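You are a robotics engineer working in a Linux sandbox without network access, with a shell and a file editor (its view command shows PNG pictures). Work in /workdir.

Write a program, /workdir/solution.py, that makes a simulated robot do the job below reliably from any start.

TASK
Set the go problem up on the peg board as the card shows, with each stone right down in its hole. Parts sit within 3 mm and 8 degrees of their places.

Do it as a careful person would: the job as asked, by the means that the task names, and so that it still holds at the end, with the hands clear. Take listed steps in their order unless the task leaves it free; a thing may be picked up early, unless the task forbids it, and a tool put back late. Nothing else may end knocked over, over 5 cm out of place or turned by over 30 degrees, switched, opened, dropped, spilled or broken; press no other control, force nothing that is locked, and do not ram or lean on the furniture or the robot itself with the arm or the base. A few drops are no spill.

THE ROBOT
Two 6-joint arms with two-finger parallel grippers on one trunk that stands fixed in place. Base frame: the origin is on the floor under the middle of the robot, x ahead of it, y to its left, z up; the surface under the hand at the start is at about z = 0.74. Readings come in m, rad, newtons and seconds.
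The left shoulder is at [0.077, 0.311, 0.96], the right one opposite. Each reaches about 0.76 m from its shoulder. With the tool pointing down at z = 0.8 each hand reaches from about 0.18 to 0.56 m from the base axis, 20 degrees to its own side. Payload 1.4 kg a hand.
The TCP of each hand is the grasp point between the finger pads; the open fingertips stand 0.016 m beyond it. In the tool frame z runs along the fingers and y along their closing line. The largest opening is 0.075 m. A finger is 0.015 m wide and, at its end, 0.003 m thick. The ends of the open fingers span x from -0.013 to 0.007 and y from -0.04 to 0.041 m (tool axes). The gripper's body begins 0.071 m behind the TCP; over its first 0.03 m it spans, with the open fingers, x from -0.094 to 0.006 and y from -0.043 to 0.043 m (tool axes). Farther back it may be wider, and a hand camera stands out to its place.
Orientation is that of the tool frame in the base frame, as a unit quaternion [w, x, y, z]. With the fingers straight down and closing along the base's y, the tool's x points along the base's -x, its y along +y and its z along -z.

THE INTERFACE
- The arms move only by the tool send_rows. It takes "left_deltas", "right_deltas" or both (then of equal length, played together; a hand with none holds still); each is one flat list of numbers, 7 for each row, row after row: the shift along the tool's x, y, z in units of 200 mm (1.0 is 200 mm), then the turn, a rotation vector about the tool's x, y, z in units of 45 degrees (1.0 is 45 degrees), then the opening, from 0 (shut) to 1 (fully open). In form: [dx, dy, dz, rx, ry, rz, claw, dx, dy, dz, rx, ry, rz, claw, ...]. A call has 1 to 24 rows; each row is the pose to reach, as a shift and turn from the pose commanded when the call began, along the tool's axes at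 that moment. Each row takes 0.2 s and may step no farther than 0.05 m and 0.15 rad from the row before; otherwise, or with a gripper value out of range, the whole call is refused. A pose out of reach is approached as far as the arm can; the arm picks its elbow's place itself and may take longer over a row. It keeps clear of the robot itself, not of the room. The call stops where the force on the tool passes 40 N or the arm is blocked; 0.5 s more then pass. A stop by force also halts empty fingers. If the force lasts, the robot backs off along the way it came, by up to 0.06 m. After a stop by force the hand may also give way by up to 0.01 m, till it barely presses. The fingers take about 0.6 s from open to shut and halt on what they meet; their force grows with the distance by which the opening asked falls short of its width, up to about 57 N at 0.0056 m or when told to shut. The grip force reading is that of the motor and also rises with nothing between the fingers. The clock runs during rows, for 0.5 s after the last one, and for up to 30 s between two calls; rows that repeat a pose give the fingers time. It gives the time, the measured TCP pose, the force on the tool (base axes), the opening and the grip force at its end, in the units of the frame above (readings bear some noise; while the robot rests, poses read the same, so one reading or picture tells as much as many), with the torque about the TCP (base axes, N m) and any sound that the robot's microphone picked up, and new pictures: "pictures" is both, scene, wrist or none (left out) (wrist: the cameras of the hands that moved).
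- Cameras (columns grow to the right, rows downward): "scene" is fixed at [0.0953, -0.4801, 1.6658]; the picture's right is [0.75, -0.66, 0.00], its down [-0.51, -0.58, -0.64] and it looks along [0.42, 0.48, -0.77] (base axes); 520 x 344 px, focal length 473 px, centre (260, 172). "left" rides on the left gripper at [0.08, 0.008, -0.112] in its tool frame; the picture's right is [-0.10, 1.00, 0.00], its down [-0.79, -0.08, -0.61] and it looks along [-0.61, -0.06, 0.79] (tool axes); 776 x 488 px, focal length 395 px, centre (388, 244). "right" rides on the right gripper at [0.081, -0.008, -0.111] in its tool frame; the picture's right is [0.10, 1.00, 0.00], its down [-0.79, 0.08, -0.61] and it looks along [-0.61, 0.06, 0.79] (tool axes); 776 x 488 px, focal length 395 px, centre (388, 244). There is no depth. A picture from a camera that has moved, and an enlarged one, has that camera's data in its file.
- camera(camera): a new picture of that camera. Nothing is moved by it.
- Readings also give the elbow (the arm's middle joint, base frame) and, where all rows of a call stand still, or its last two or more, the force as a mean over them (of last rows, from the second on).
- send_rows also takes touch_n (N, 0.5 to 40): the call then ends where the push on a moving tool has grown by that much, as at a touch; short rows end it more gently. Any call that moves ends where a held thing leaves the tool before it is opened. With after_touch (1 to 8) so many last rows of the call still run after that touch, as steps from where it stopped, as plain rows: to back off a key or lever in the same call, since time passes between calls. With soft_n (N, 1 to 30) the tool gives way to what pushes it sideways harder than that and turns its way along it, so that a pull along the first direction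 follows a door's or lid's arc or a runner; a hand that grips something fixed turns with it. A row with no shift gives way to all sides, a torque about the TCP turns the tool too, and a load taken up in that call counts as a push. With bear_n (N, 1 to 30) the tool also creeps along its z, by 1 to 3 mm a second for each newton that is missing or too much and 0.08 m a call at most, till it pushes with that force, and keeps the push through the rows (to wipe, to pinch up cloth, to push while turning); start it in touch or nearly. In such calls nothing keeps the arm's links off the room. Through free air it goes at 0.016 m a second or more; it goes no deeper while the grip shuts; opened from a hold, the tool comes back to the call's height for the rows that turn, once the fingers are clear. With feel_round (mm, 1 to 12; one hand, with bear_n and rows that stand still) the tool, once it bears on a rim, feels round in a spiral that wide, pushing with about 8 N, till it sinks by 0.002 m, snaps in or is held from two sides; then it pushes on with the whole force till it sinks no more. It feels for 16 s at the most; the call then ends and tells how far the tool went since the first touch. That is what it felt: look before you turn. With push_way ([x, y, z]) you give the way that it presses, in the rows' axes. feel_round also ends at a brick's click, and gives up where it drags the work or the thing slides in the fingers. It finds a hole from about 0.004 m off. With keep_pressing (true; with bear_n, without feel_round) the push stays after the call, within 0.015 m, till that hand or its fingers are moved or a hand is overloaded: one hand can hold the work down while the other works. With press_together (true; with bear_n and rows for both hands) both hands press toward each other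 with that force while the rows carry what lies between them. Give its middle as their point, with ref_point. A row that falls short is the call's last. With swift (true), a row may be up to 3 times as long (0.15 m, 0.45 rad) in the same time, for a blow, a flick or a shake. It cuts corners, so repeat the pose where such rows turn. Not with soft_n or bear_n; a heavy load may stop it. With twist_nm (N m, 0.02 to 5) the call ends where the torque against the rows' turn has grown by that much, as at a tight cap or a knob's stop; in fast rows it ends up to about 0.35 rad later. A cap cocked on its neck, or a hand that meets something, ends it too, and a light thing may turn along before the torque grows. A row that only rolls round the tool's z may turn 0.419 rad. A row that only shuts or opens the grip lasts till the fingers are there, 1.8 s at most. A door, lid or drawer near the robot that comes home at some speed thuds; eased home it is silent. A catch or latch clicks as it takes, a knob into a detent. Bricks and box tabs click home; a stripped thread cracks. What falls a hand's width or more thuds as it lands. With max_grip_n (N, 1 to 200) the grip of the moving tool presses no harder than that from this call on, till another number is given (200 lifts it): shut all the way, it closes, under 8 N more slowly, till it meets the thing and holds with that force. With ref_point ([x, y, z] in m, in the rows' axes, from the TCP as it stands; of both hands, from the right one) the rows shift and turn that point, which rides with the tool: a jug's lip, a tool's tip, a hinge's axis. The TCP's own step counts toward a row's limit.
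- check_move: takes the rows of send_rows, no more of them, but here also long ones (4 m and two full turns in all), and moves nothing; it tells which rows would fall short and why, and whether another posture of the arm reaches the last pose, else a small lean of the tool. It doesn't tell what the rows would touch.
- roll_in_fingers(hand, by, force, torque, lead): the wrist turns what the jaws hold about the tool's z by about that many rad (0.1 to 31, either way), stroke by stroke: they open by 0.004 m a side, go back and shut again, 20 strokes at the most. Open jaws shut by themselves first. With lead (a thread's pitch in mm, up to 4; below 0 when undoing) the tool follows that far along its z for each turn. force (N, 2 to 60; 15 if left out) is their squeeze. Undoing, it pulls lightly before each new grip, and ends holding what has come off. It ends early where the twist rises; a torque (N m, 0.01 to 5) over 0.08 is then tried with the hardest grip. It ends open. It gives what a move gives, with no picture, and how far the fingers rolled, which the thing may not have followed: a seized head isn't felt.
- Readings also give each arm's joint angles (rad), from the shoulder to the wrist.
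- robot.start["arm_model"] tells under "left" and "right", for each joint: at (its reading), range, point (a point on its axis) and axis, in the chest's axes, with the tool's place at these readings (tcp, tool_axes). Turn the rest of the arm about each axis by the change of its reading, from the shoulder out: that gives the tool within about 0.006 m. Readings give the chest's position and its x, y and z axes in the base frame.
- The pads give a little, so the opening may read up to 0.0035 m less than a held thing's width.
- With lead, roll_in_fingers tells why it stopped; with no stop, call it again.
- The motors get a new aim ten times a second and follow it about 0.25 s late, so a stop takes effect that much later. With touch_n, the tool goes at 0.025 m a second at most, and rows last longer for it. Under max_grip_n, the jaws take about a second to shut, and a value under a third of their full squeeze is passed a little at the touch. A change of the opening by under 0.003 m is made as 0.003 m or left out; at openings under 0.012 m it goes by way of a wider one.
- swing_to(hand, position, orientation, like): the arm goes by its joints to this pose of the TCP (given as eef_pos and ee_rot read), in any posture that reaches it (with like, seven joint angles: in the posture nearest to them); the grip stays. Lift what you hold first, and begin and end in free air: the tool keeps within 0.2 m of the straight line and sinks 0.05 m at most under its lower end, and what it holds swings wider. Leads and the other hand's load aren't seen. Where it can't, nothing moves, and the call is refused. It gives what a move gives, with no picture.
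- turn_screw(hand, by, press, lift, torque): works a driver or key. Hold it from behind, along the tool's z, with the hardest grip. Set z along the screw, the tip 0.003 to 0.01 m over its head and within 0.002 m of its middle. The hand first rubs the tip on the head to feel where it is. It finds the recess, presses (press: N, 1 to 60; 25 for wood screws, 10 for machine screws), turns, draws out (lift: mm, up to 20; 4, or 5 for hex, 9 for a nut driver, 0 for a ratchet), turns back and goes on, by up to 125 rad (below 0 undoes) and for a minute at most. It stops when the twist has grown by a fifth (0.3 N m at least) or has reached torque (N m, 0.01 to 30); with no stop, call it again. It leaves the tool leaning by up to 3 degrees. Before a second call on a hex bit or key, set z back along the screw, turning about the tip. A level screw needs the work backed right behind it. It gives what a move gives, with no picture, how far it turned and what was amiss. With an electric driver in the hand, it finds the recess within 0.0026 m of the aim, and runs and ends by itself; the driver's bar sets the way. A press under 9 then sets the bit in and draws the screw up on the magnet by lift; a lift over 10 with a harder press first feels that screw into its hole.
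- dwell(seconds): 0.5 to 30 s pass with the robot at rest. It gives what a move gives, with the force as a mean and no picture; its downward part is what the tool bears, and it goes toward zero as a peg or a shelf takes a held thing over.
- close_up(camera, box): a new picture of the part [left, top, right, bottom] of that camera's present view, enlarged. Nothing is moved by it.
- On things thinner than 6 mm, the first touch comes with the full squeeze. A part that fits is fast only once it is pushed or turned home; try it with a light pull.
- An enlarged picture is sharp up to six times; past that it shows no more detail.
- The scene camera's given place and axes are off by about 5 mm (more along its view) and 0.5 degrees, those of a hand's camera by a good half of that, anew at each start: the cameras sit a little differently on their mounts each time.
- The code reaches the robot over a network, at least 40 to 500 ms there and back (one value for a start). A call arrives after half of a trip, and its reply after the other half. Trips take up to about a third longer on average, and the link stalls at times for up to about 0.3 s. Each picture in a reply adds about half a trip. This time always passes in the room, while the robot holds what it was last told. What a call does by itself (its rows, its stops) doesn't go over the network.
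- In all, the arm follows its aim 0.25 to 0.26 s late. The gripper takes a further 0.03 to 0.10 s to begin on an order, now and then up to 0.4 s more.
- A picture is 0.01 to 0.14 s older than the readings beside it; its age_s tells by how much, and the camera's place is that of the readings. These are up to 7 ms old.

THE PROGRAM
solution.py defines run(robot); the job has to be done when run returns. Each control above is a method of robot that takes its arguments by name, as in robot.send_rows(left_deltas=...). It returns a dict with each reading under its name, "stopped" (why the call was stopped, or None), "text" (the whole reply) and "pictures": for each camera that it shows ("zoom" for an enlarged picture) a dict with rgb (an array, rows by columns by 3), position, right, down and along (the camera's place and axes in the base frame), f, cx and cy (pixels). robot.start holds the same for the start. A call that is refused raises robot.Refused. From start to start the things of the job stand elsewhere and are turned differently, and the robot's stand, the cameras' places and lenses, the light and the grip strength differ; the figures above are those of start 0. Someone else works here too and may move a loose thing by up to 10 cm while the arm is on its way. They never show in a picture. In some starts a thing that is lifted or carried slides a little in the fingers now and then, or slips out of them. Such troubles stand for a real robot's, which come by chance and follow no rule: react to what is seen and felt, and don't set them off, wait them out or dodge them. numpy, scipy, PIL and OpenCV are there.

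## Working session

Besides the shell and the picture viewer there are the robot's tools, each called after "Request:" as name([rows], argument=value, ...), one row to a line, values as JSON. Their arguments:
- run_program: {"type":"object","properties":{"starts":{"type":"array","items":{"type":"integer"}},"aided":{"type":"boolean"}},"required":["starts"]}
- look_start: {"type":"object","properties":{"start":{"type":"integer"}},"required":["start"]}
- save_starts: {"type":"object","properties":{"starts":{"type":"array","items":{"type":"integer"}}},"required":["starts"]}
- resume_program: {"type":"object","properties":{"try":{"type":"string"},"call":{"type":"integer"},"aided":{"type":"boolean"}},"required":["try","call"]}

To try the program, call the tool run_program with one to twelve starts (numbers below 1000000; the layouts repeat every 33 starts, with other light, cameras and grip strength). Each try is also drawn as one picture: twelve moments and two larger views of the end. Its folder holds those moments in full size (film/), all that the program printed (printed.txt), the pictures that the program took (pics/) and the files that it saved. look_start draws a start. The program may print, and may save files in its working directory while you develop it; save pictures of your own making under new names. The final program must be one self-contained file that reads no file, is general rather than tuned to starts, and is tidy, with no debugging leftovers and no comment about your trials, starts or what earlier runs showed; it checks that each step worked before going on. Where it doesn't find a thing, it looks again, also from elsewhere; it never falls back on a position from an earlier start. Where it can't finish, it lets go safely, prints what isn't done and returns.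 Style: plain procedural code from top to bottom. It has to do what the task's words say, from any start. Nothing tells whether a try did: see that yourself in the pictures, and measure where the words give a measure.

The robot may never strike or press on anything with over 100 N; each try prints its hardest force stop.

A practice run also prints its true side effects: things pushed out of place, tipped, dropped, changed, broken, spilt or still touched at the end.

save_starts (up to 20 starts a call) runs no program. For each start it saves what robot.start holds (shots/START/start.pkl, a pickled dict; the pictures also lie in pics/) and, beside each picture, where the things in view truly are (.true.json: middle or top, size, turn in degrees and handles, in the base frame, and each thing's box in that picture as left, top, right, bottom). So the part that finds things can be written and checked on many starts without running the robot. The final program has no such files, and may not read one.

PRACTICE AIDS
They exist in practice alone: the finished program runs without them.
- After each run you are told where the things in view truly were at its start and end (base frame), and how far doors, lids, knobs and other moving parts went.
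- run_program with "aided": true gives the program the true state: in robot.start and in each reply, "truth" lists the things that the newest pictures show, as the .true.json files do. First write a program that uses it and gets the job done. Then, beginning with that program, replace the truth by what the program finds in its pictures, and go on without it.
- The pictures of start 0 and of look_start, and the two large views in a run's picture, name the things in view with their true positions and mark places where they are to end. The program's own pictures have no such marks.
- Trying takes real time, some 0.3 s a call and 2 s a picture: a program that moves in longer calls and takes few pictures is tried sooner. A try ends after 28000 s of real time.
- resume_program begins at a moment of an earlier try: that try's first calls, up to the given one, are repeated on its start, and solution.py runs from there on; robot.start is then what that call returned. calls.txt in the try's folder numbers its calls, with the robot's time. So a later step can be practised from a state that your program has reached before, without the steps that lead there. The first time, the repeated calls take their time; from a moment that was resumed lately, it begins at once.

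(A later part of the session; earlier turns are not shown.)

View /workdir/runs/009_start36/film.png

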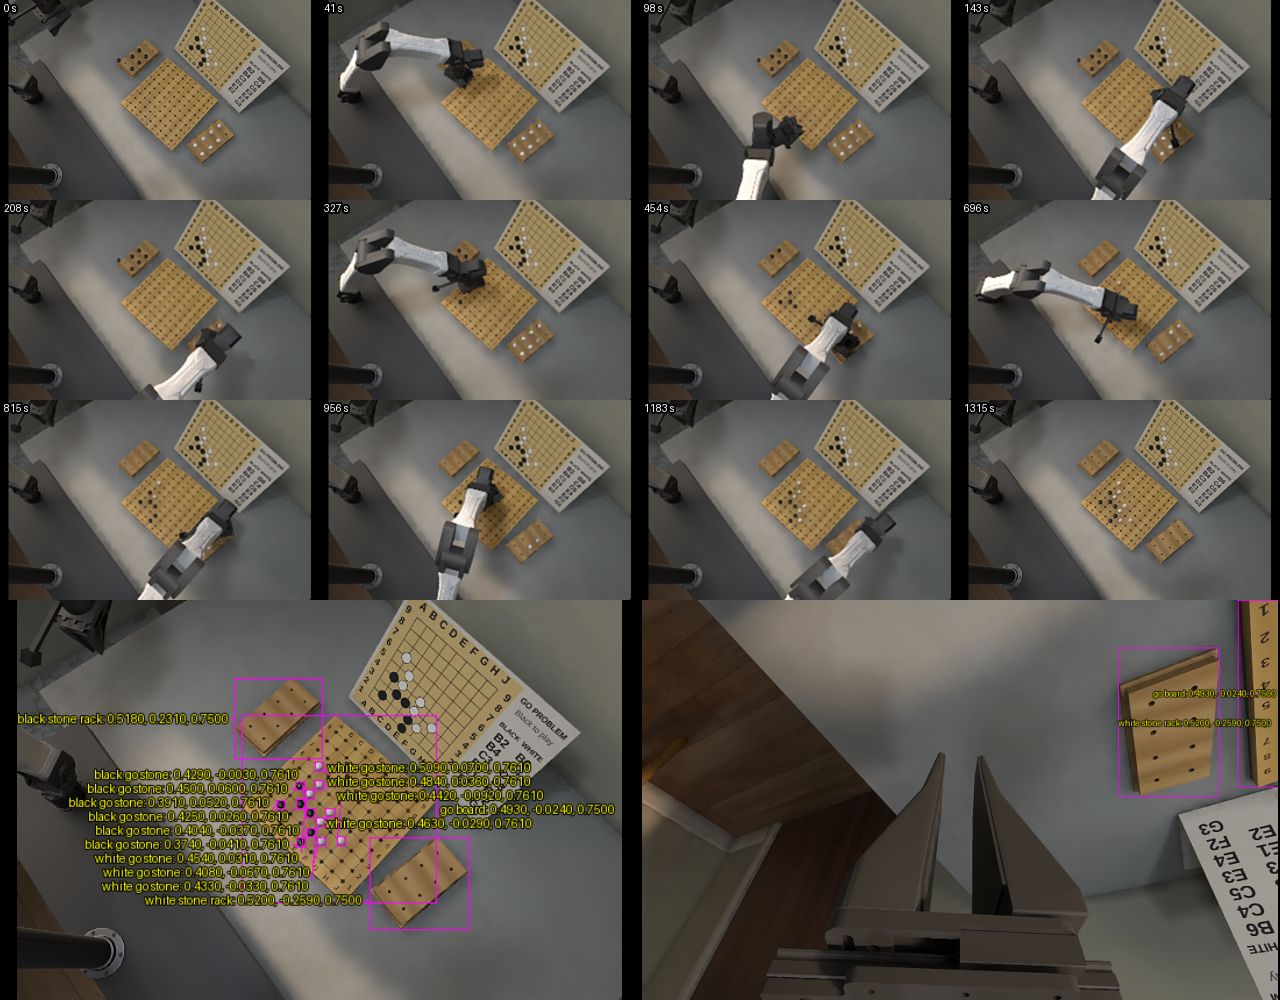

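```bash
cd /workdir; cat dev/build.sh; cat dev/hook.py; cat dev/p1.py
```

```text
#!/bin/sh
# dev build: with logging; "final": without
cd /workdir
if [ "$1" = final ]; then cat dev/p[1-5].py | grep -v '# DEV$' > solution.py; else cat dev/p[1-5].py $1 dev/hook.py > solution.py; fi
python3 -m py_compile solution.py && wc -l solution.py

import os, pickle, glob, sys, time, traceback
np.set_printoptions(precision=3,suppress=True,linewidth=200)
LAST=[None,None,0.0]; OUT=open('out.txt','w') if 'runs' in os.getcwd() else sys.stdout
def log(*a): print(f'[{LAST[2]:.0f}]',*a,file=OUT,flush=True)
class Spy:
    def __init__(s,r): s.r=r; s.start=r.start; s.Refused=r.Refused; s.n=0
    def __getattr__(s,k):
        f=getattr(s.r,k)
        def g(**kw):
            rep=f(**kw); s.n+=1
            if rep.get('pictures'):
                fs=glob.glob('pics/*_'+list(rep['pictures'])[0]+'.png'); LAST[0]=max(fs,key=lambda f:int(os.path.basename(f).split('_')[0])) if fs else None; LAST[1]=rep.get('truth')
            LAST[2]=rep.get('time_s',LAST[2]); return rep
        return g
_run=run
def run(robot): return _run(Spy(robot))
"""Sets the go problem of the card up on the peg board.

Each arm first calibrates itself on the board's holes and on its own fingertips. The card is read and the
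stones are found with the hand cameras. Stones that lie on the table are turned over in steps, by gripping
them at one slant of the hand and laying them down at another. Every grip and every insertion is aimed by
camera and checked afterwards.
"""
import cv2
import numpy as np
from scipy.optimize import least_squares
from scipy.spatial import cKDTree
from scipy.spatial.transform import Rotation

MM = 0.001
DEG = np.pi / 180
UP = np.array([0.0, 0.0, 1.0])

# The things of the job.
TABLE_Z = 0.74
BOARD_Z = 0.76
RACK_Z = 0.761
PITCH = 30 * MM
RING_RADIUS = 4.7 * MM
BOARD_COLOUR = np.array([1.29, 1, 0.54])
WOODEN = 0.2
BOARD_BOXES = [np.array([[-150, -150, -20], [150, 150, 0]]) * MM]
RACK_BOXES = [np.array([[-88, -44, -13], [88, 44, 0]]) * MM, np.array([[-95, -50, -21], [95, 50, -13]]) * MM]
CARD_BOXES = [np.array([[-150, -270, -60], [150, 150, 0]]) * MM]
CARD_Z, CARD_SLOPE, CARD_PITCH, CARD_PANEL = 0.873, 60 * DEG, 27.7 * MM, 146 * MM
RACK_HOLES = np.array([[x, y, 0] for x in (-66, -22, 22, 66) for y in (-22, 22)]) * MM
# A stone's head and peg as (radius, height), from the middle of the head's straight side.
HEAD = np.array([(0, -4.75), (8.4, -4.75), (9, -3.95), (9, 3.95), (7.2, 6.7), (3.5, 8.05), (0, 8.25)]) * MM
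PEG = np.array([(0, -15.75), (1.35, -15.75), (3, -12.55), (3, -4.75)]) * MM
SEATED = 4.75 * MM
PEG_TIP = 15.75 * MM
RESTING_TILTS = np.array([0, 57.5, 90, 123, 160, 180]) * DEG

# The arm: upper arm, forearm, wrist link, the forearm's bend, and the wrist's centre in the tool frame.
UPPER_ARM, FOREARM, WRIST_LINK, FOREARM_BEND = 0.264, 0.2523, 0.0739, 0.2402
SHOULDER_OFFSET = 0.02
WRIST = np.array([-0.0442, 0.0, -0.1663])
JOINT_MIN = np.array([-1.6, -1.5, 0.34, -1.536, -1.536, -2.059])
JOINT_MAX = np.array([1.6, 2.05, 3.05, 1.536, 1.536, 2.059])
DOWN = np.diag([-1.0, 1.0, -1.0])
# The joints stick, so every pose that matters is approached from this side, as in a descent.
RUN_UP = np.array([1, 1, 1, -2, 2, 2]) * DEG
CARRY_Z = 0.795
PARKED = np.array([0.55, 0.0, 1.7, 1.35, 0, 0])
IDLE_OPENING = 0.014
FULL_OPENING = 0.075
# Cross-sections of a finger in the tool frame: z, x from, x to, inner face, outer face (from the jaw's gap).
FINGER = np.array([(16, -6, 5.3, 0, 2.3), (14.8, -7.7, 6, 0, 3.1), (5, -16.5, 6, 0.4, 5.3), (-3, -24, 6, 0.8, 7),
                   (-20, -40, 6, 1.6, 13.5), (-40, -61, 6, 2.6, 22), (-57, -88, 6, 3.5, 31)]) * MM

# Where the tool looks at the board from to calibrate: x, y (to the arm's side) and z from the board, heading, slant.
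CALIBRATION_VIEWS = [(-0.12, 0.1, 0.15, -25, 8), (-0.11, 0.05, 0.11, -80, 10), (-0.09, 0.04, 0.07, -20, 35),
                     (-0.1, 0.03, 0.08, -25, 0), (-0.1, -0.02, 0.1, 50, 5), (-0.03, -0.02, 0.07, -15, 25),
                     (-0.07, 0.17, 0.08, -75, 0), (0.02, 0.17, 0.08, -50, 25)]
CALIBRATED = ("base_error", "joint_error", "mount", "fingertips", "sightings")
LEAST_LEAN = 5 * DEG
MOST_MOVES = 90

RANDOM = np.random.default_rng(0)
ARMS = {}
WORLD = {}


class Trouble(Exception):
    """A step did not work out."""


# ---------------------------------------------------------------------------------------------- geometry

def unit(a):
    return a / (np.linalg.norm(a, axis=-1, keepdims=True) + 1e-12)


def turn(vector):
    return Rotation.from_rotvec(vector).as_matrix()


def turn_of(matrix):
    return Rotation.from_matrix(matrix).as_rotvec()


def about(axis, angle):
    """Rotation matrices about a coordinate axis, for an array of angles."""
    i, j = (axis + 1) % 3, (axis + 2) % 3
    R = np.zeros(np.shape(angle) + (3, 3))
    R[..., axis, axis] = 1
    R[..., i, i] = R[..., j, j] = np.cos(angle)
    R[..., j, i] = np.sin(angle)
    R[..., i, j] = -np.sin(angle)
    return R


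def placed(pose, points):
    return pose[0] + points @ pose[1].T


def local(pose, points):
    return (points - pose[0]) @ pose[1]


def compose(a, b):
    return placed(a, b[0]), a[1] @ b[1]


def inverse(pose):
    return -pose[0] @ pose[1], pose[1].T


def grid(*axes):
    return np.stack(np.meshgrid(*axes, indexing="ij"), -1).reshape(-1, len(axes)).astype(float)


def box_corners(box):
    return grid(*box.T)


def tool_turn(heading, slant):
    """Fingers down, the camera looking along the heading; a positive slant lowers the camera's side."""
    return about(2, heading) @ about(1, -np.asarray(slant)) @ DOWN


# -------------------------------------------------------------------------------------------- kinematics

def pose_at(base, q):
    """The tool's pose at the joint angles q: swing, shoulder, elbow, wrist pitch, wrist side, roll."""
    forearm, pitch = q[..., 1] + q[..., 2] - FOREARM_BEND, q[..., 1] + q[..., 2] + q[..., 3]
    out = SHOULDER_OFFSET + UPPER_ARM * np.sin(q[..., 1]) + FOREARM * np.sin(forearm) + WRIST_LINK * np.sin(pitch)
    high = UPPER_ARM * np.cos(q[..., 1]) + FOREARM * np.cos(forearm) + WRIST_LINK * np.cos(pitch)
    R = about(2, q[..., 0]) @ about(1, pitch - np.pi) @ about(0, q[..., 4]) @ about(2, q[..., 5]) @ DOWN
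    return base + np.stack([out * np.cos(q[..., 0]), out * np.sin(q[..., 0]), high], -1) - R @ WRIST, R


def joints_at(base, pose):
    """The joint angles for tool poses; out of reach the elbow comes out straight, beyond its limit."""
    w = pose[0] + pose[1] @ WRIST - base
    swing = np.arctan2(w[..., 1], w[..., 0])
    M = about(2, -swing) @ pose[1] @ DOWN
    pitch = np.arctan2(M[..., 0, 2], M[..., 2, 2])
    out = np.hypot(w[..., 0], w[..., 1]) - SHOULDER_OFFSET + WRIST_LINK * np.sin(pitch)
    high = w[..., 2] + WRIST_LINK * np.cos(pitch)
    bend = np.arccos(np.clip((out ** 2 + high ** 2 - UPPER_ARM ** 2 - FOREARM ** 2) / (2 * UPPER_ARM * FOREARM), -1, 1))
    shoulder = np.arctan2(out, high) - np.arctan2(FOREARM * np.sin(bend), UPPER_ARM + FOREARM * np.cos(bend))
    elbow = bend + FOREARM_BEND
    return np.stack([swing, shoulder, elbow, np.pi + pitch - shoulder - elbow,
                     -np.arcsin(np.clip(M[..., 1, 2], -1, 1)), np.arctan2(M[..., 1, 0], M[..., 1, 1])], -1)


def true_pose(arm, q):
    return pose_at(arm["base"] + arm["base_error"], q + arm["joint_error"])


def motor_joints(arm, pose):
    return joints_at(arm["base"] + arm["base_error"], pose) - arm["joint_error"]


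def joint_room(arm, q):
    """How far the joints stay from their limits, both as the motors count and truly."""
    both = np.stack([q, q + arm["joint_error"]])
    return np.minimum(both - JOINT_MIN, JOINT_MAX - both).min(axis=(0, -1))


def read_pose(reply, name):
    w, x, y, z = reply[name + "_ee_rot"]
    return np.array(reply[name + "_eef_pos"]), Rotation.from_quat([x, y, z, w]).as_matrix()


def camera_pose(picture):
    axes = np.array([picture["right"], picture["down"], picture["along"]]).T
    return np.array(picture["position"]), Rotation.from_matrix(axes).as_matrix()


def new_arm(robot, name):
    start = robot.start
    model = start["arm_model"][name]
    base = np.array(start["chest position"]) + [*model["point"][0][:2], model["point"][1][2]]
    tool = read_pose(start, name)
    mount = compose(inverse(tool), camera_pose(start["pictures"][name]))
    return {"robot": robot, "name": name, "side": np.sign(base[1]), "base": base, "base_error": np.zeros(3),
            "joint_error": np.zeros(6), "given_mount": mount, "mount": mount, "fingertips": None, "sightings": [],
            "balance": np.ones(3, np.float32), "aim": joints_at(base, tool), "read": joints_at(base, tool),
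            "gap": start[name + "_opening"], "opening": start[name + "_opening"], "held": None}


# ------------------------------------------------------------------------------------------------ motion

def path_rows(arm, waypoints, step):
    """Joint angles from the present aim through the waypoints, in rows that the robot accepts."""
    rows, q = [], arm["aim"]
    for goal in waypoints:
        p, R = pose_at(arm["base"], np.linspace(q, goal, 9))
        shift = np.linalg.norm(np.diff(p, axis=0), axis=1).max() * 8
        swing = np.linalg.norm(turn_of(R[1:] @ R[:-1].transpose(0, 2, 1)), axis=1).max() * 8
        rows += list(np.linspace(q, goal, int(max(shift / step, swing / 0.13)) + 2)[1:])
        q = goal
    return rows


def send(arm, rows, opening=None, **options):
    """Plays rows of joint angles. Returns the last reply; raises Trouble where the arm was stopped."""
    name = arm["name"]
    if opening is not None:
        arm["opening"] = opening
    for first in range(0, len(rows), 20):
        part = np.array(rows[first:first + 20])
        p0, R0 = pose_at(arm["base"], arm["aim"])
        p, R = pose_at(arm["base"], part)
        deltas = np.c_[(p - p0) @ R0 / 0.2, turn_of(R0.T @ R) / (45 * DEG), np.full(len(part), arm["opening"] / FULL_OPENING)]
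        reply = arm["robot"].send_rows(**{name + "_deltas": deltas.ravel().tolist()}, **options)
        arm["read"] = joints_at(arm["base"], read_pose(reply, name))
        arm["gap"] = reply[name + "_opening"]
        arm["aim"] = arm["read"] if reply["stopped"] else part[-1]
        if reply["stopped"]:
            raise Trouble(f"the {name} arm stopped: {reply['stopped']}")
    return reply


def move(arm, waypoints, opening=None, step=0.04, rest=0, **options):
    rows = path_rows(arm, waypoints, step)
    return send(arm, rows + rows[-1:] * rest, opening, **options)
```

```bash
cd /workdir; cat dev/p2.py
```

```text
# ---------------------------------------------------------------------------------------------- pictures

def project(view, points):
    seen = local(view["pose"], points)
    return seen[..., :2] / np.maximum(seen[..., 2:], 1e-4) * view["f"] + view["centre"]


def rays(view, pixels):
    return np.concatenate([(pixels - view["centre"]) / view["f"], np.ones(pixels.shape[:-1] + (1,))], -1) @ view["pose"][1].T


def at_height(view, pixels, z):
    eye, ray = view["pose"][0], rays(view, pixels)
    return eye + ray * (z - eye[2]) / ray[..., 2:]


def sample(image, pixels, outside=0.0):
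    flat = pixels.reshape(-1, 2).astype(np.float32)
    table = np.concatenate([flat, np.zeros((1024 - len(flat) % 1024, 2), np.float32)]).reshape(-1, 1024, 2)
    values = cv2.remap(image, table, None, cv2.INTER_LINEAR, borderMode=cv2.BORDER_CONSTANT, borderValue=(outside,) * 3)
    return values.reshape((-1,) + image.shape[2:])[:len(flat)].reshape(pixels.shape[:-1] + image.shape[2:])


def blurred(image, sigma):
    return cv2.GaussianBlur(image, (0, 0), sigma)


def woodness(rgb):
    return (rgb[..., 0] - rgb[..., 2]) / (rgb[..., 0] + rgb[..., 2] + 12)


def finger_piece(sections, side, gap):
    return np.array([(x, side * (gap / 2 + y), s[0]) for s in sections for x in s[1:3] for y in s[3:5]])


def paint_hull(mask, view, points, value, grow=0):
    """Fills the picture of a convex body, as far as it lies before the camera."""
    seen = local(view["pose"], points)
    front, back = seen[seen[:, 2] > 0.01], seen[seen[:, 2] <= 0.01]
    cuts = [a + (b - a) * (a[2] - 0.01) / (a[2] - b[2]) for a in front for b in back]
    if len(front):
        pixels = project(view, placed(view["pose"], np.array([*front, *cuts])))
        hull = cv2.convexHull(np.round(np.clip(pixels, -30000, 30000)).astype(np.int32))
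        cv2.fillConvexPoly(mask, hull, value)
        cv2.polylines(mask, [hull], True, value, 1 + 2 * int(grow))


def free_mask(arm, lens, shape, gap):
    """Which pixels of the hand's camera the gripper leaves free."""
    own, free = dict(lens, pose=arm["mount"]), np.ones(shape, np.float32)
    doubt = 0.4 * MM if arm["fingertips"] is not None else 7 * MM
    for side in (-1, 1):
        for k in range(len(FINGER) - 1):
            paint_hull(free, own, finger_piece(FINGER[k:k + 2], side, gap), 0, (doubt + k * 0.3 * MM) * own["f"] / 0.14)
    half = max(gap / 2 + 0.033, 0.056)
    paint_hull(free, own, grid([-0.09, 0.006], [-half, half], [-0.1, -0.056]), 0, (doubt + 2 * MM) * own["f"] / 0.09)
    return free


def lens_of(picture):
    return {"f": picture["f"], "centre": np.array([picture["cx"], picture["cy"]]) - 0.5}


def new_view(arm, picture, pose):
    """A picture with its camera's true pose."""
    rgb = picture["rgb"] * arm["balance"]
    return dict(lens_of(picture), pose=pose, rgb=rgb, light=np.log(rgb.mean(2) + 8), wood=woodness(blurred(rgb, 0.8)),
                free=free_mask(arm, lens_of(picture), rgb.shape[:2], arm["gap"]))


def look(arm):
    """A picture of the hand's camera. Where it shows the board, the board gives the camera's pose."""
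    picture = arm["robot"].camera(camera=arm["name"])["pictures"][arm["name"]]
    view = new_view(arm, picture, compose(true_pose(arm, arm["aim"]), arm["mount"]))
    view["on_board"] = camera_on_board(view)
    if view["on_board"] is not None and WORLD["calibrated"]:
        board = compose(view["pose"], inverse(view["on_board"]))
        near = view["pose"][0] + 0.15 * view["pose"][1][:, 2]
        if np.linalg.norm(placed(WORLD["board"], local(board, near)) - near) > 9 * MM or \
                np.linalg.norm(turn_of(WORLD["board"][1].T @ board[1])) > 2.5 * DEG:
            move_board(board)
        view["pose"] = compose(WORLD["board"], view["on_board"])
    return view


def close_up(arm, view, point, width):
    """An enlarged picture of the place round a point, about so wide there."""
    rows, columns = view["light"].shape
    half = np.clip(width * view["f"] / local(view["pose"], point)[2], columns / 6, columns) / 2 * np.array([1, rows / columns])
    middle = np.clip(project(view, point), half, [columns, rows] - half)
    box = [int(edge) for edge in (*(middle - half), *(middle + half))]
    picture = arm["robot"].close_up(camera=arm["name"], box=box)["pictures"]["zoom"]
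    return dict(new_view(arm, picture, view["pose"]), on_board=view["on_board"])


def tool_in(arm, view):
    return compose(view["pose"], inverse(arm["mount"]))


# ------------------------------------------------------------------------------------ fitting to pictures

def pose_step(view, pose, points, normals, offsets, weights):
    """Normal equations for a shift and turn of a body whose points are to move by offsets along picture normals."""
    seen = local(view["pose"], points)
    pull = np.c_[normals, -(normals * seen[:, :2]).sum(1) / seen[:, 2]] * view["f"] / seen[:, 2:] @ view["pose"][1].T
    J = np.c_[pull, np.cross(points - pose[0], pull)]
    return J.T @ (J * weights[:, None]), J.T @ (offsets * weights)


def fit_body(views, pose, measure, spread, reaches, axes=np.eye(3), expected=None):
    """Moves a rigid body till its outline lies on the pictures' edges.

    measure(view, pose, reach) gives points, picture normals, the offsets to the edges found and their weights.
    spread tells how far the shift and turn along the given axes may well differ from the expected pose.
    """
    expected = expected or pose
    frame = np.kron(np.eye(2), axes)
    prior = frame @ np.diag(np.asarray(spread, float) ** -2) @ frame.T
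    for reach in reaches:
        A, b = prior.copy(), prior @ np.r_[expected[0] - pose[0], turn_of(expected[1] @ pose[1].T)]
        found = [measure(view, pose, reach) for view in views]
        step = np.zeros(6)
        for softness in (1.0, 0.4, 0.25):
            moved = pose[0] + step[:3], turn(step[3:]) @ pose[1]
            sums = [A, b]
            for view, (points, normals, offsets, weights) in zip(views, found):
                left = offsets - ((project(view, placed(moved, local(pose, points))) - project(view, points)) * normals).sum(1)
                terms = pose_step(view, pose, points, normals, offsets, weights / (1 + (left / (softness * reach)) ** 2) ** 2)
                sums = [sums[0] + terms[0], sums[1] + terms[1]]
            step = np.linalg.solve(*sums)
        pose = pose[0] + step[:3], turn(step[3:]) @ pose[1]
    return pose


def strongest(response, reach):
    """Where rows of responses, sampled from -reach to reach, peak (nearer peaks preferred), and how high."""
    where = np.linspace(-reach, reach, response.shape[1])
    k = 1 + (response * np.exp(-0.5 * (where / reach) ** 2))[:, 1:-1].argmax(1)
    a, b, c = (response[np.arange(len(k)), k + i] for i in (-1, 0, 1))
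    fraction = np.clip(0.5 * (a - c) / np.minimum(a - 2 * b + c, -1e-9), -1, 1)
    return where[k] + fraction * (where[1] - where[0]), np.maximum(b, 0)


def across(image, pixels, normals, reach, span=1.0):
    """How much the image grows along the normals, at places from -reach to reach."""
    line = pixels[:, None] + normals[:, None] * np.linspace(-reach, reach, 2 * int(reach) + 5)[:, None]
    return sample(image, line + span * normals[:, None]) - sample(image, line - span * normals[:, None])


def hull_outline(view, corners, spacing):
    """Points along the outline of a convex body, with their outward normals in the picture."""
    pixels = project(view, corners)
    ring = cv2.convexHull(pixels.astype(np.float32), returnPoints=False).ravel()
    points, normals = [], []
    for i, j in zip(ring, np.roll(ring, -1)):
        count = int(np.linalg.norm(corners[j] - corners[i]) / spacing) + 1
        points.append(corners[i] + (corners[j] - corners[i]) * ((np.arange(count) + 0.5) / count)[:, None])
        normal = unit((pixels[j] - pixels[i])[::-1] * [1, -1])
        normals.append(np.tile(normal * np.sign(normal @ (pixels[i] - pixels.mean(0))), (count, 1)))
    return np.concatenate(points), np.concatenate(normals)


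# --------------------------------------------------------------------------------------------- the board

def dark_spots(view):
    """Dark spots of a hole's size on wood, as places in the board's plane, the clearest first."""
    xs, ys = np.arange(0.2, 0.85, MM), np.arange(-0.5, 0.5, MM)
    places = grid(xs, ys, [BOARD_Z]).reshape(len(xs), len(ys), 3)
    pixels = project(view, places)
    light = sample(view["light"], pixels, float(view["light"].mean()))
    on_wood = cv2.blur((sample(view["wood"], pixels) > WOODEN).astype(np.float32), (21, 21)) > 0.5
    depth = blurred(light, 7) - blurred(light, 3)
    peaks = (depth == cv2.dilate(depth, np.ones((11, 11)))) & (depth > 0.07) & on_wood & (sample(view["free"], pixels) > 0.9)
    peaks &= depth > 0.3 * np.median(np.sort(np.r_[0, depth[peaks]])[-15:])
    return places[peaks][np.argsort(-depth[peaks]), :2]


def largest_lattice(spots, headings):
    """The largest set of spots on a square lattice of the board's pitch: their lattice numbers and indices."""
    tree, nodes = cKDTree(spots), grid(range(-8, 10), range(-8, 10))
    best = np.zeros((0, 2)), np.zeros(0, int)
    for heading, seed in grid(headings, range(min(len(spots), 50))):
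        numbers = grid([0, 1], [0, 1])
        miss, index = tree.query(spots[int(seed)] + PITCH * numbers @ about(2, heading)[:2, :2].T)
        if seed in best[1] or miss.max() > 0.4 * PITCH:
            continue
        for reach in (2, 3, 4, 5, 7, 10):
            H = None
            if len(numbers) >= 9 and np.ptp(numbers, axis=0).min() >= 2:
                H = cv2.findHomography(numbers, spots[index])[0]
            if H is None:
                H = np.r_[np.linalg.lstsq(np.c_[numbers, np.ones(len(index))], spots[index], rcond=None)[0].T, [[0, 0, 1]]]
            near = nodes[np.abs(nodes - 0.5).max(1) < reach]
            miss, index = tree.query(cv2.perspectiveTransform(near[None], H)[0])
            numbers, index = near[miss < 3.5 * MM], index[miss < 3.5 * MM]
            if len(index) < 4:
                break
        if len(index) > max(len(best[1]), 3):
            steps = np.linalg.lstsq(np.c_[numbers, np.ones(len(index))], spots[index], rcond=None)[0][:2]
            if np.abs(np.log(np.linalg.svd(steps)[1] / PITCH + 1e-9)).max() < 0.3:
                best = numbers, index
    return best


def fit_camera(view, points, pixels):
    """The view with its camera moved so that the points show at the pixels, and the misses that remain."""
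    def moved(x):
        return dict(view, pose=(view["pose"][0] + x[:3], turn(x[3:]) @ view["pose"][1]))
    fit = least_squares(lambda x: (project(moved(x), points) - pixels).ravel(), np.zeros(6), loss="soft_l1", f_scale=0.3)
    return moved(fit.x), np.linalg.norm(fit.fun.reshape(-1, 2), axis=1)


def ring_centres(view, nodes):
    """The centres of the printed rings near the nodes, and which of them show whole."""
    angles = (np.arange(4)[:, None] * 90 + [22, 37, 53, 68]).ravel() * DEG
    spokes = np.c_[np.cos(angles), np.sin(angles), 0 * angles]
    radii = RING_RADIUS + np.arange(-1.6, 4.3, 0.2) * MM
    light = np.exp(sample(view["light"], project(view, nodes[:, None, None] + spokes[:, None] * radii[:, None])))
    outside = light[..., -5:].mean(-1)
    rise = np.maximum(np.diff(light), 0) ** 2 + 1e-9
    edges = (rise * (radii[1:] + radii[:-1]) / 2).sum(-1) / rise.sum(-1)
    A = np.c_[spokes[:, :2], np.ones(len(spokes))]
    circles = edges @ np.linalg.pinv(A).T
    whole = ((edges - circles @ A.T).std(1) < 0.4 * MM) & (outside.min(1) > 0.7 * outside.max(1))
    whole &= ((light.min(-1) / outside).max(1) < 0.85) & (np.abs(circles[:, 2] - RING_RADIUS) < 0.9 * MM)
    return nodes + np.c_[circles[:, :2], np.zeros(len(nodes))], whole


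def camera_on_board(view):
    """The camera's pose in the board's frame (origin in the middle hole, x along the numbers), or None."""
    board = WORLD["board"]
    spots = dark_spots(view)
    if len(spots) < 10:
        return None
    heading = 0.0 if board is None else np.arctan2(board[1][1, 0], board[1][0, 0])
    numbers, index = largest_lattice(spots, heading + np.array([0, 25, -25]) * DEG)
    if len(index) < 10:
        return None
    nodes, spots = np.c_[numbers * PITCH, np.zeros(len(index))], np.c_[spots[index], np.full(len(index), BOARD_Z)]
    seen = fit_camera(dict(view, pose=(view["pose"][0] - (spots - nodes).mean(0), view["pose"][1])), nodes, project(view, spots))[0]
    nodes = grid(range(-10, 11), range(-10, 11), [0]) * PITCH
    eye = seen["pose"][0]
    visible = (eye[2] / ((nodes - eye) ** 2).sum(1) > 1.3) & (sample(view["free"], project(seen, nodes)) > 0.9)
    for _ in range(2):
        centres, whole = ring_centres(seen, nodes)
        whole &= visible
        if whole.sum() < 10 or np.linalg.svd(nodes[whole] - nodes[whole].mean(0))[1][1] < 1.5 * PITCH:
            return None
        seen, misses = fit_camera(seen, nodes[whole], project(seen, centres[whole]))
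    if np.median(misses) > 0.5:
        return None
    # Which 9 by 9 nodes are the board: those with the holes, and with wood between and round them.
    cells = project(seen, nodes + [PITCH / 2, PITCH / 2, 0])
    wooden = np.where(sample(view["wood"], cells) > WOODEN, 0.5, -1.5) * (sample(view["free"], cells) > 0.9)
    score = cv2.filter2D((3.0 * whole - visible).reshape(21, 21), -1, np.ones((9, 9)), borderType=cv2.BORDER_CONSTANT)
    score += cv2.filter2D(wooden.reshape(21, 21), -1, np.ones((10, 10)), borderType=cv2.BORDER_CONSTANT)
    score = score.ravel()
    if board is not None:
        middle = placed(seen["pose"], local(view["pose"], board[0]))
        score = score + 4 * (np.linalg.norm(nodes - middle, axis=1) < PITCH / 2)
    second, first = np.argsort(score)[-2:]
    if score[first] - score[second] < 3:
        return None
    return seen["pose"][0] - nodes[first], seen["pose"][1]


def move_board(seen):
    """Takes the board to be where it was seen, with the stones in its holes."""
    WORLD["board"] = np.r_[seen[0][:2], BOARD_Z], about(2, np.arctan2(seen[1][1, 0], seen[1][0, 0]))
    for stone in WORLD["stones"]:
        if stone["hole"]:
            stone["pose"] = hole_place(stone["hole"]) + SEATED * UP, np.eye(3)


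def hole_place(hole):
    """The mouth of the hole (column, row), both counted from 0 at A1."""
    return placed(WORLD["board"], np.array([hole[1] - 4, 4 - hole[0], 0]) * PITCH)


def hole_name(hole):
    return "ABCDEFGHJ"[hole[0]] + str(hole[1] + 1)


# ------------------------------------------------------------------------------------------- calibration

def balance_colours(arm, view):
    """Sets the camera's colour gains so that the board shows in its own colour."""
    pixels = project(dict(view, pose=view["on_board"]), grid(np.arange(-3.5, 4), np.arange(-3.5, 4), [0]) * PITCH)
    colours = sample(view["rgb"], pixels[sample(view["free"], pixels) > 0.9]) + 1
    arm["balance"] = (arm["balance"] * BOARD_COLOUR / np.median(colours / colours[:, 1:2], axis=0)).astype(np.float32)


def fit_arms():
    """Fits the joints' errors, the cameras' mounts and the board's pose to all sightings. Returns the worst misfit."""
    arms = [arm for arm in ARMS.values() if arm["sightings"]]
    spread = np.r_[np.array([1.5, 1, 1, 3, 3, 3]) * DEG, [1 * MM] * 3, [4 * MM] * 3, [0.35 * DEG] * 3]

    def misfit(x):
        WORLD["board"] = board = np.array([x[0], x[1], BOARD_Z]), about(2, x[2])
        misses, priors = [], [x[3:]]
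        for arm, errors in zip(arms, x[3:].reshape(len(arms), -1) * spread):
            arm["joint_error"], arm["base_error"] = errors[:6], errors[6:9]
            arm["mount"] = mount = arm["given_mount"][0] + errors[9:12], turn(errors[12:]) @ arm["given_mount"][1]
            for q, on_board in arm["sightings"]:
                model, seen = compose(true_pose(arm, q), mount), compose(board, on_board)
                misses += [(model[0] - seen[0]) / MM, turn_of(model[1] @ seen[1].T) / (0.2 * DEG)]
            if arm["fingertips"] is not None:
                priors.append((placed(mount, arm["fingertips"]) - FINGER[0, 0] * UP) / (0.05 * MM))
        return np.concatenate(priors + misses)

    start = np.r_[WORLD["board"][0][:2], turn_of(WORLD["board"][1])[2], np.zeros(len(arms) * len(spread))]
    misses = misfit(least_squares(misfit, start, x_scale="jac").x)
    return np.abs(misses).max()


def find_fingertips(arm, view):
    """Finds the point between the open fingertips in the camera's frame."""
    tool = tool_in(arm, view)
    tips = placed(tool, FINGER[0, 0] * UP)
    zoom = close_up(arm, view, tips, 0.11)
    image = blurred(zoom["light"], 1.2)

    def measure(view, pose, reach):
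        outlines = [hull_outline(view, placed(pose, finger_piece(FINGER[:4], side, arm["gap"]) - FINGER[0, 0] * UP), 0.3 * MM)
                    for side in (-1, 1)]
        points, normals = (np.concatenate(part) for part in zip(*outlines))
        near_tip = local(pose, points)[:, 2] > -15 * MM
        points, normals = points[near_tip], normals[near_tip]
        offsets, contrast = strongest(across(image, project(view, points), normals, reach), reach)
        return points, normals, offsets, np.minimum(contrast / 0.15, 1)

    pose = fit_body([zoom], (tips, tool[1]), measure, [5 * MM] * 3 + [0.1 * DEG] * 3, (30, 20, 12, 8, 5, 4))
    _, _, offsets, weights = measure(zoom, pose, 5)
    if np.mean(weights * (np.abs(offsets) < 2.5)) > 0.6:
        arm["fingertips"] = local(zoom["pose"], pose[0])
```

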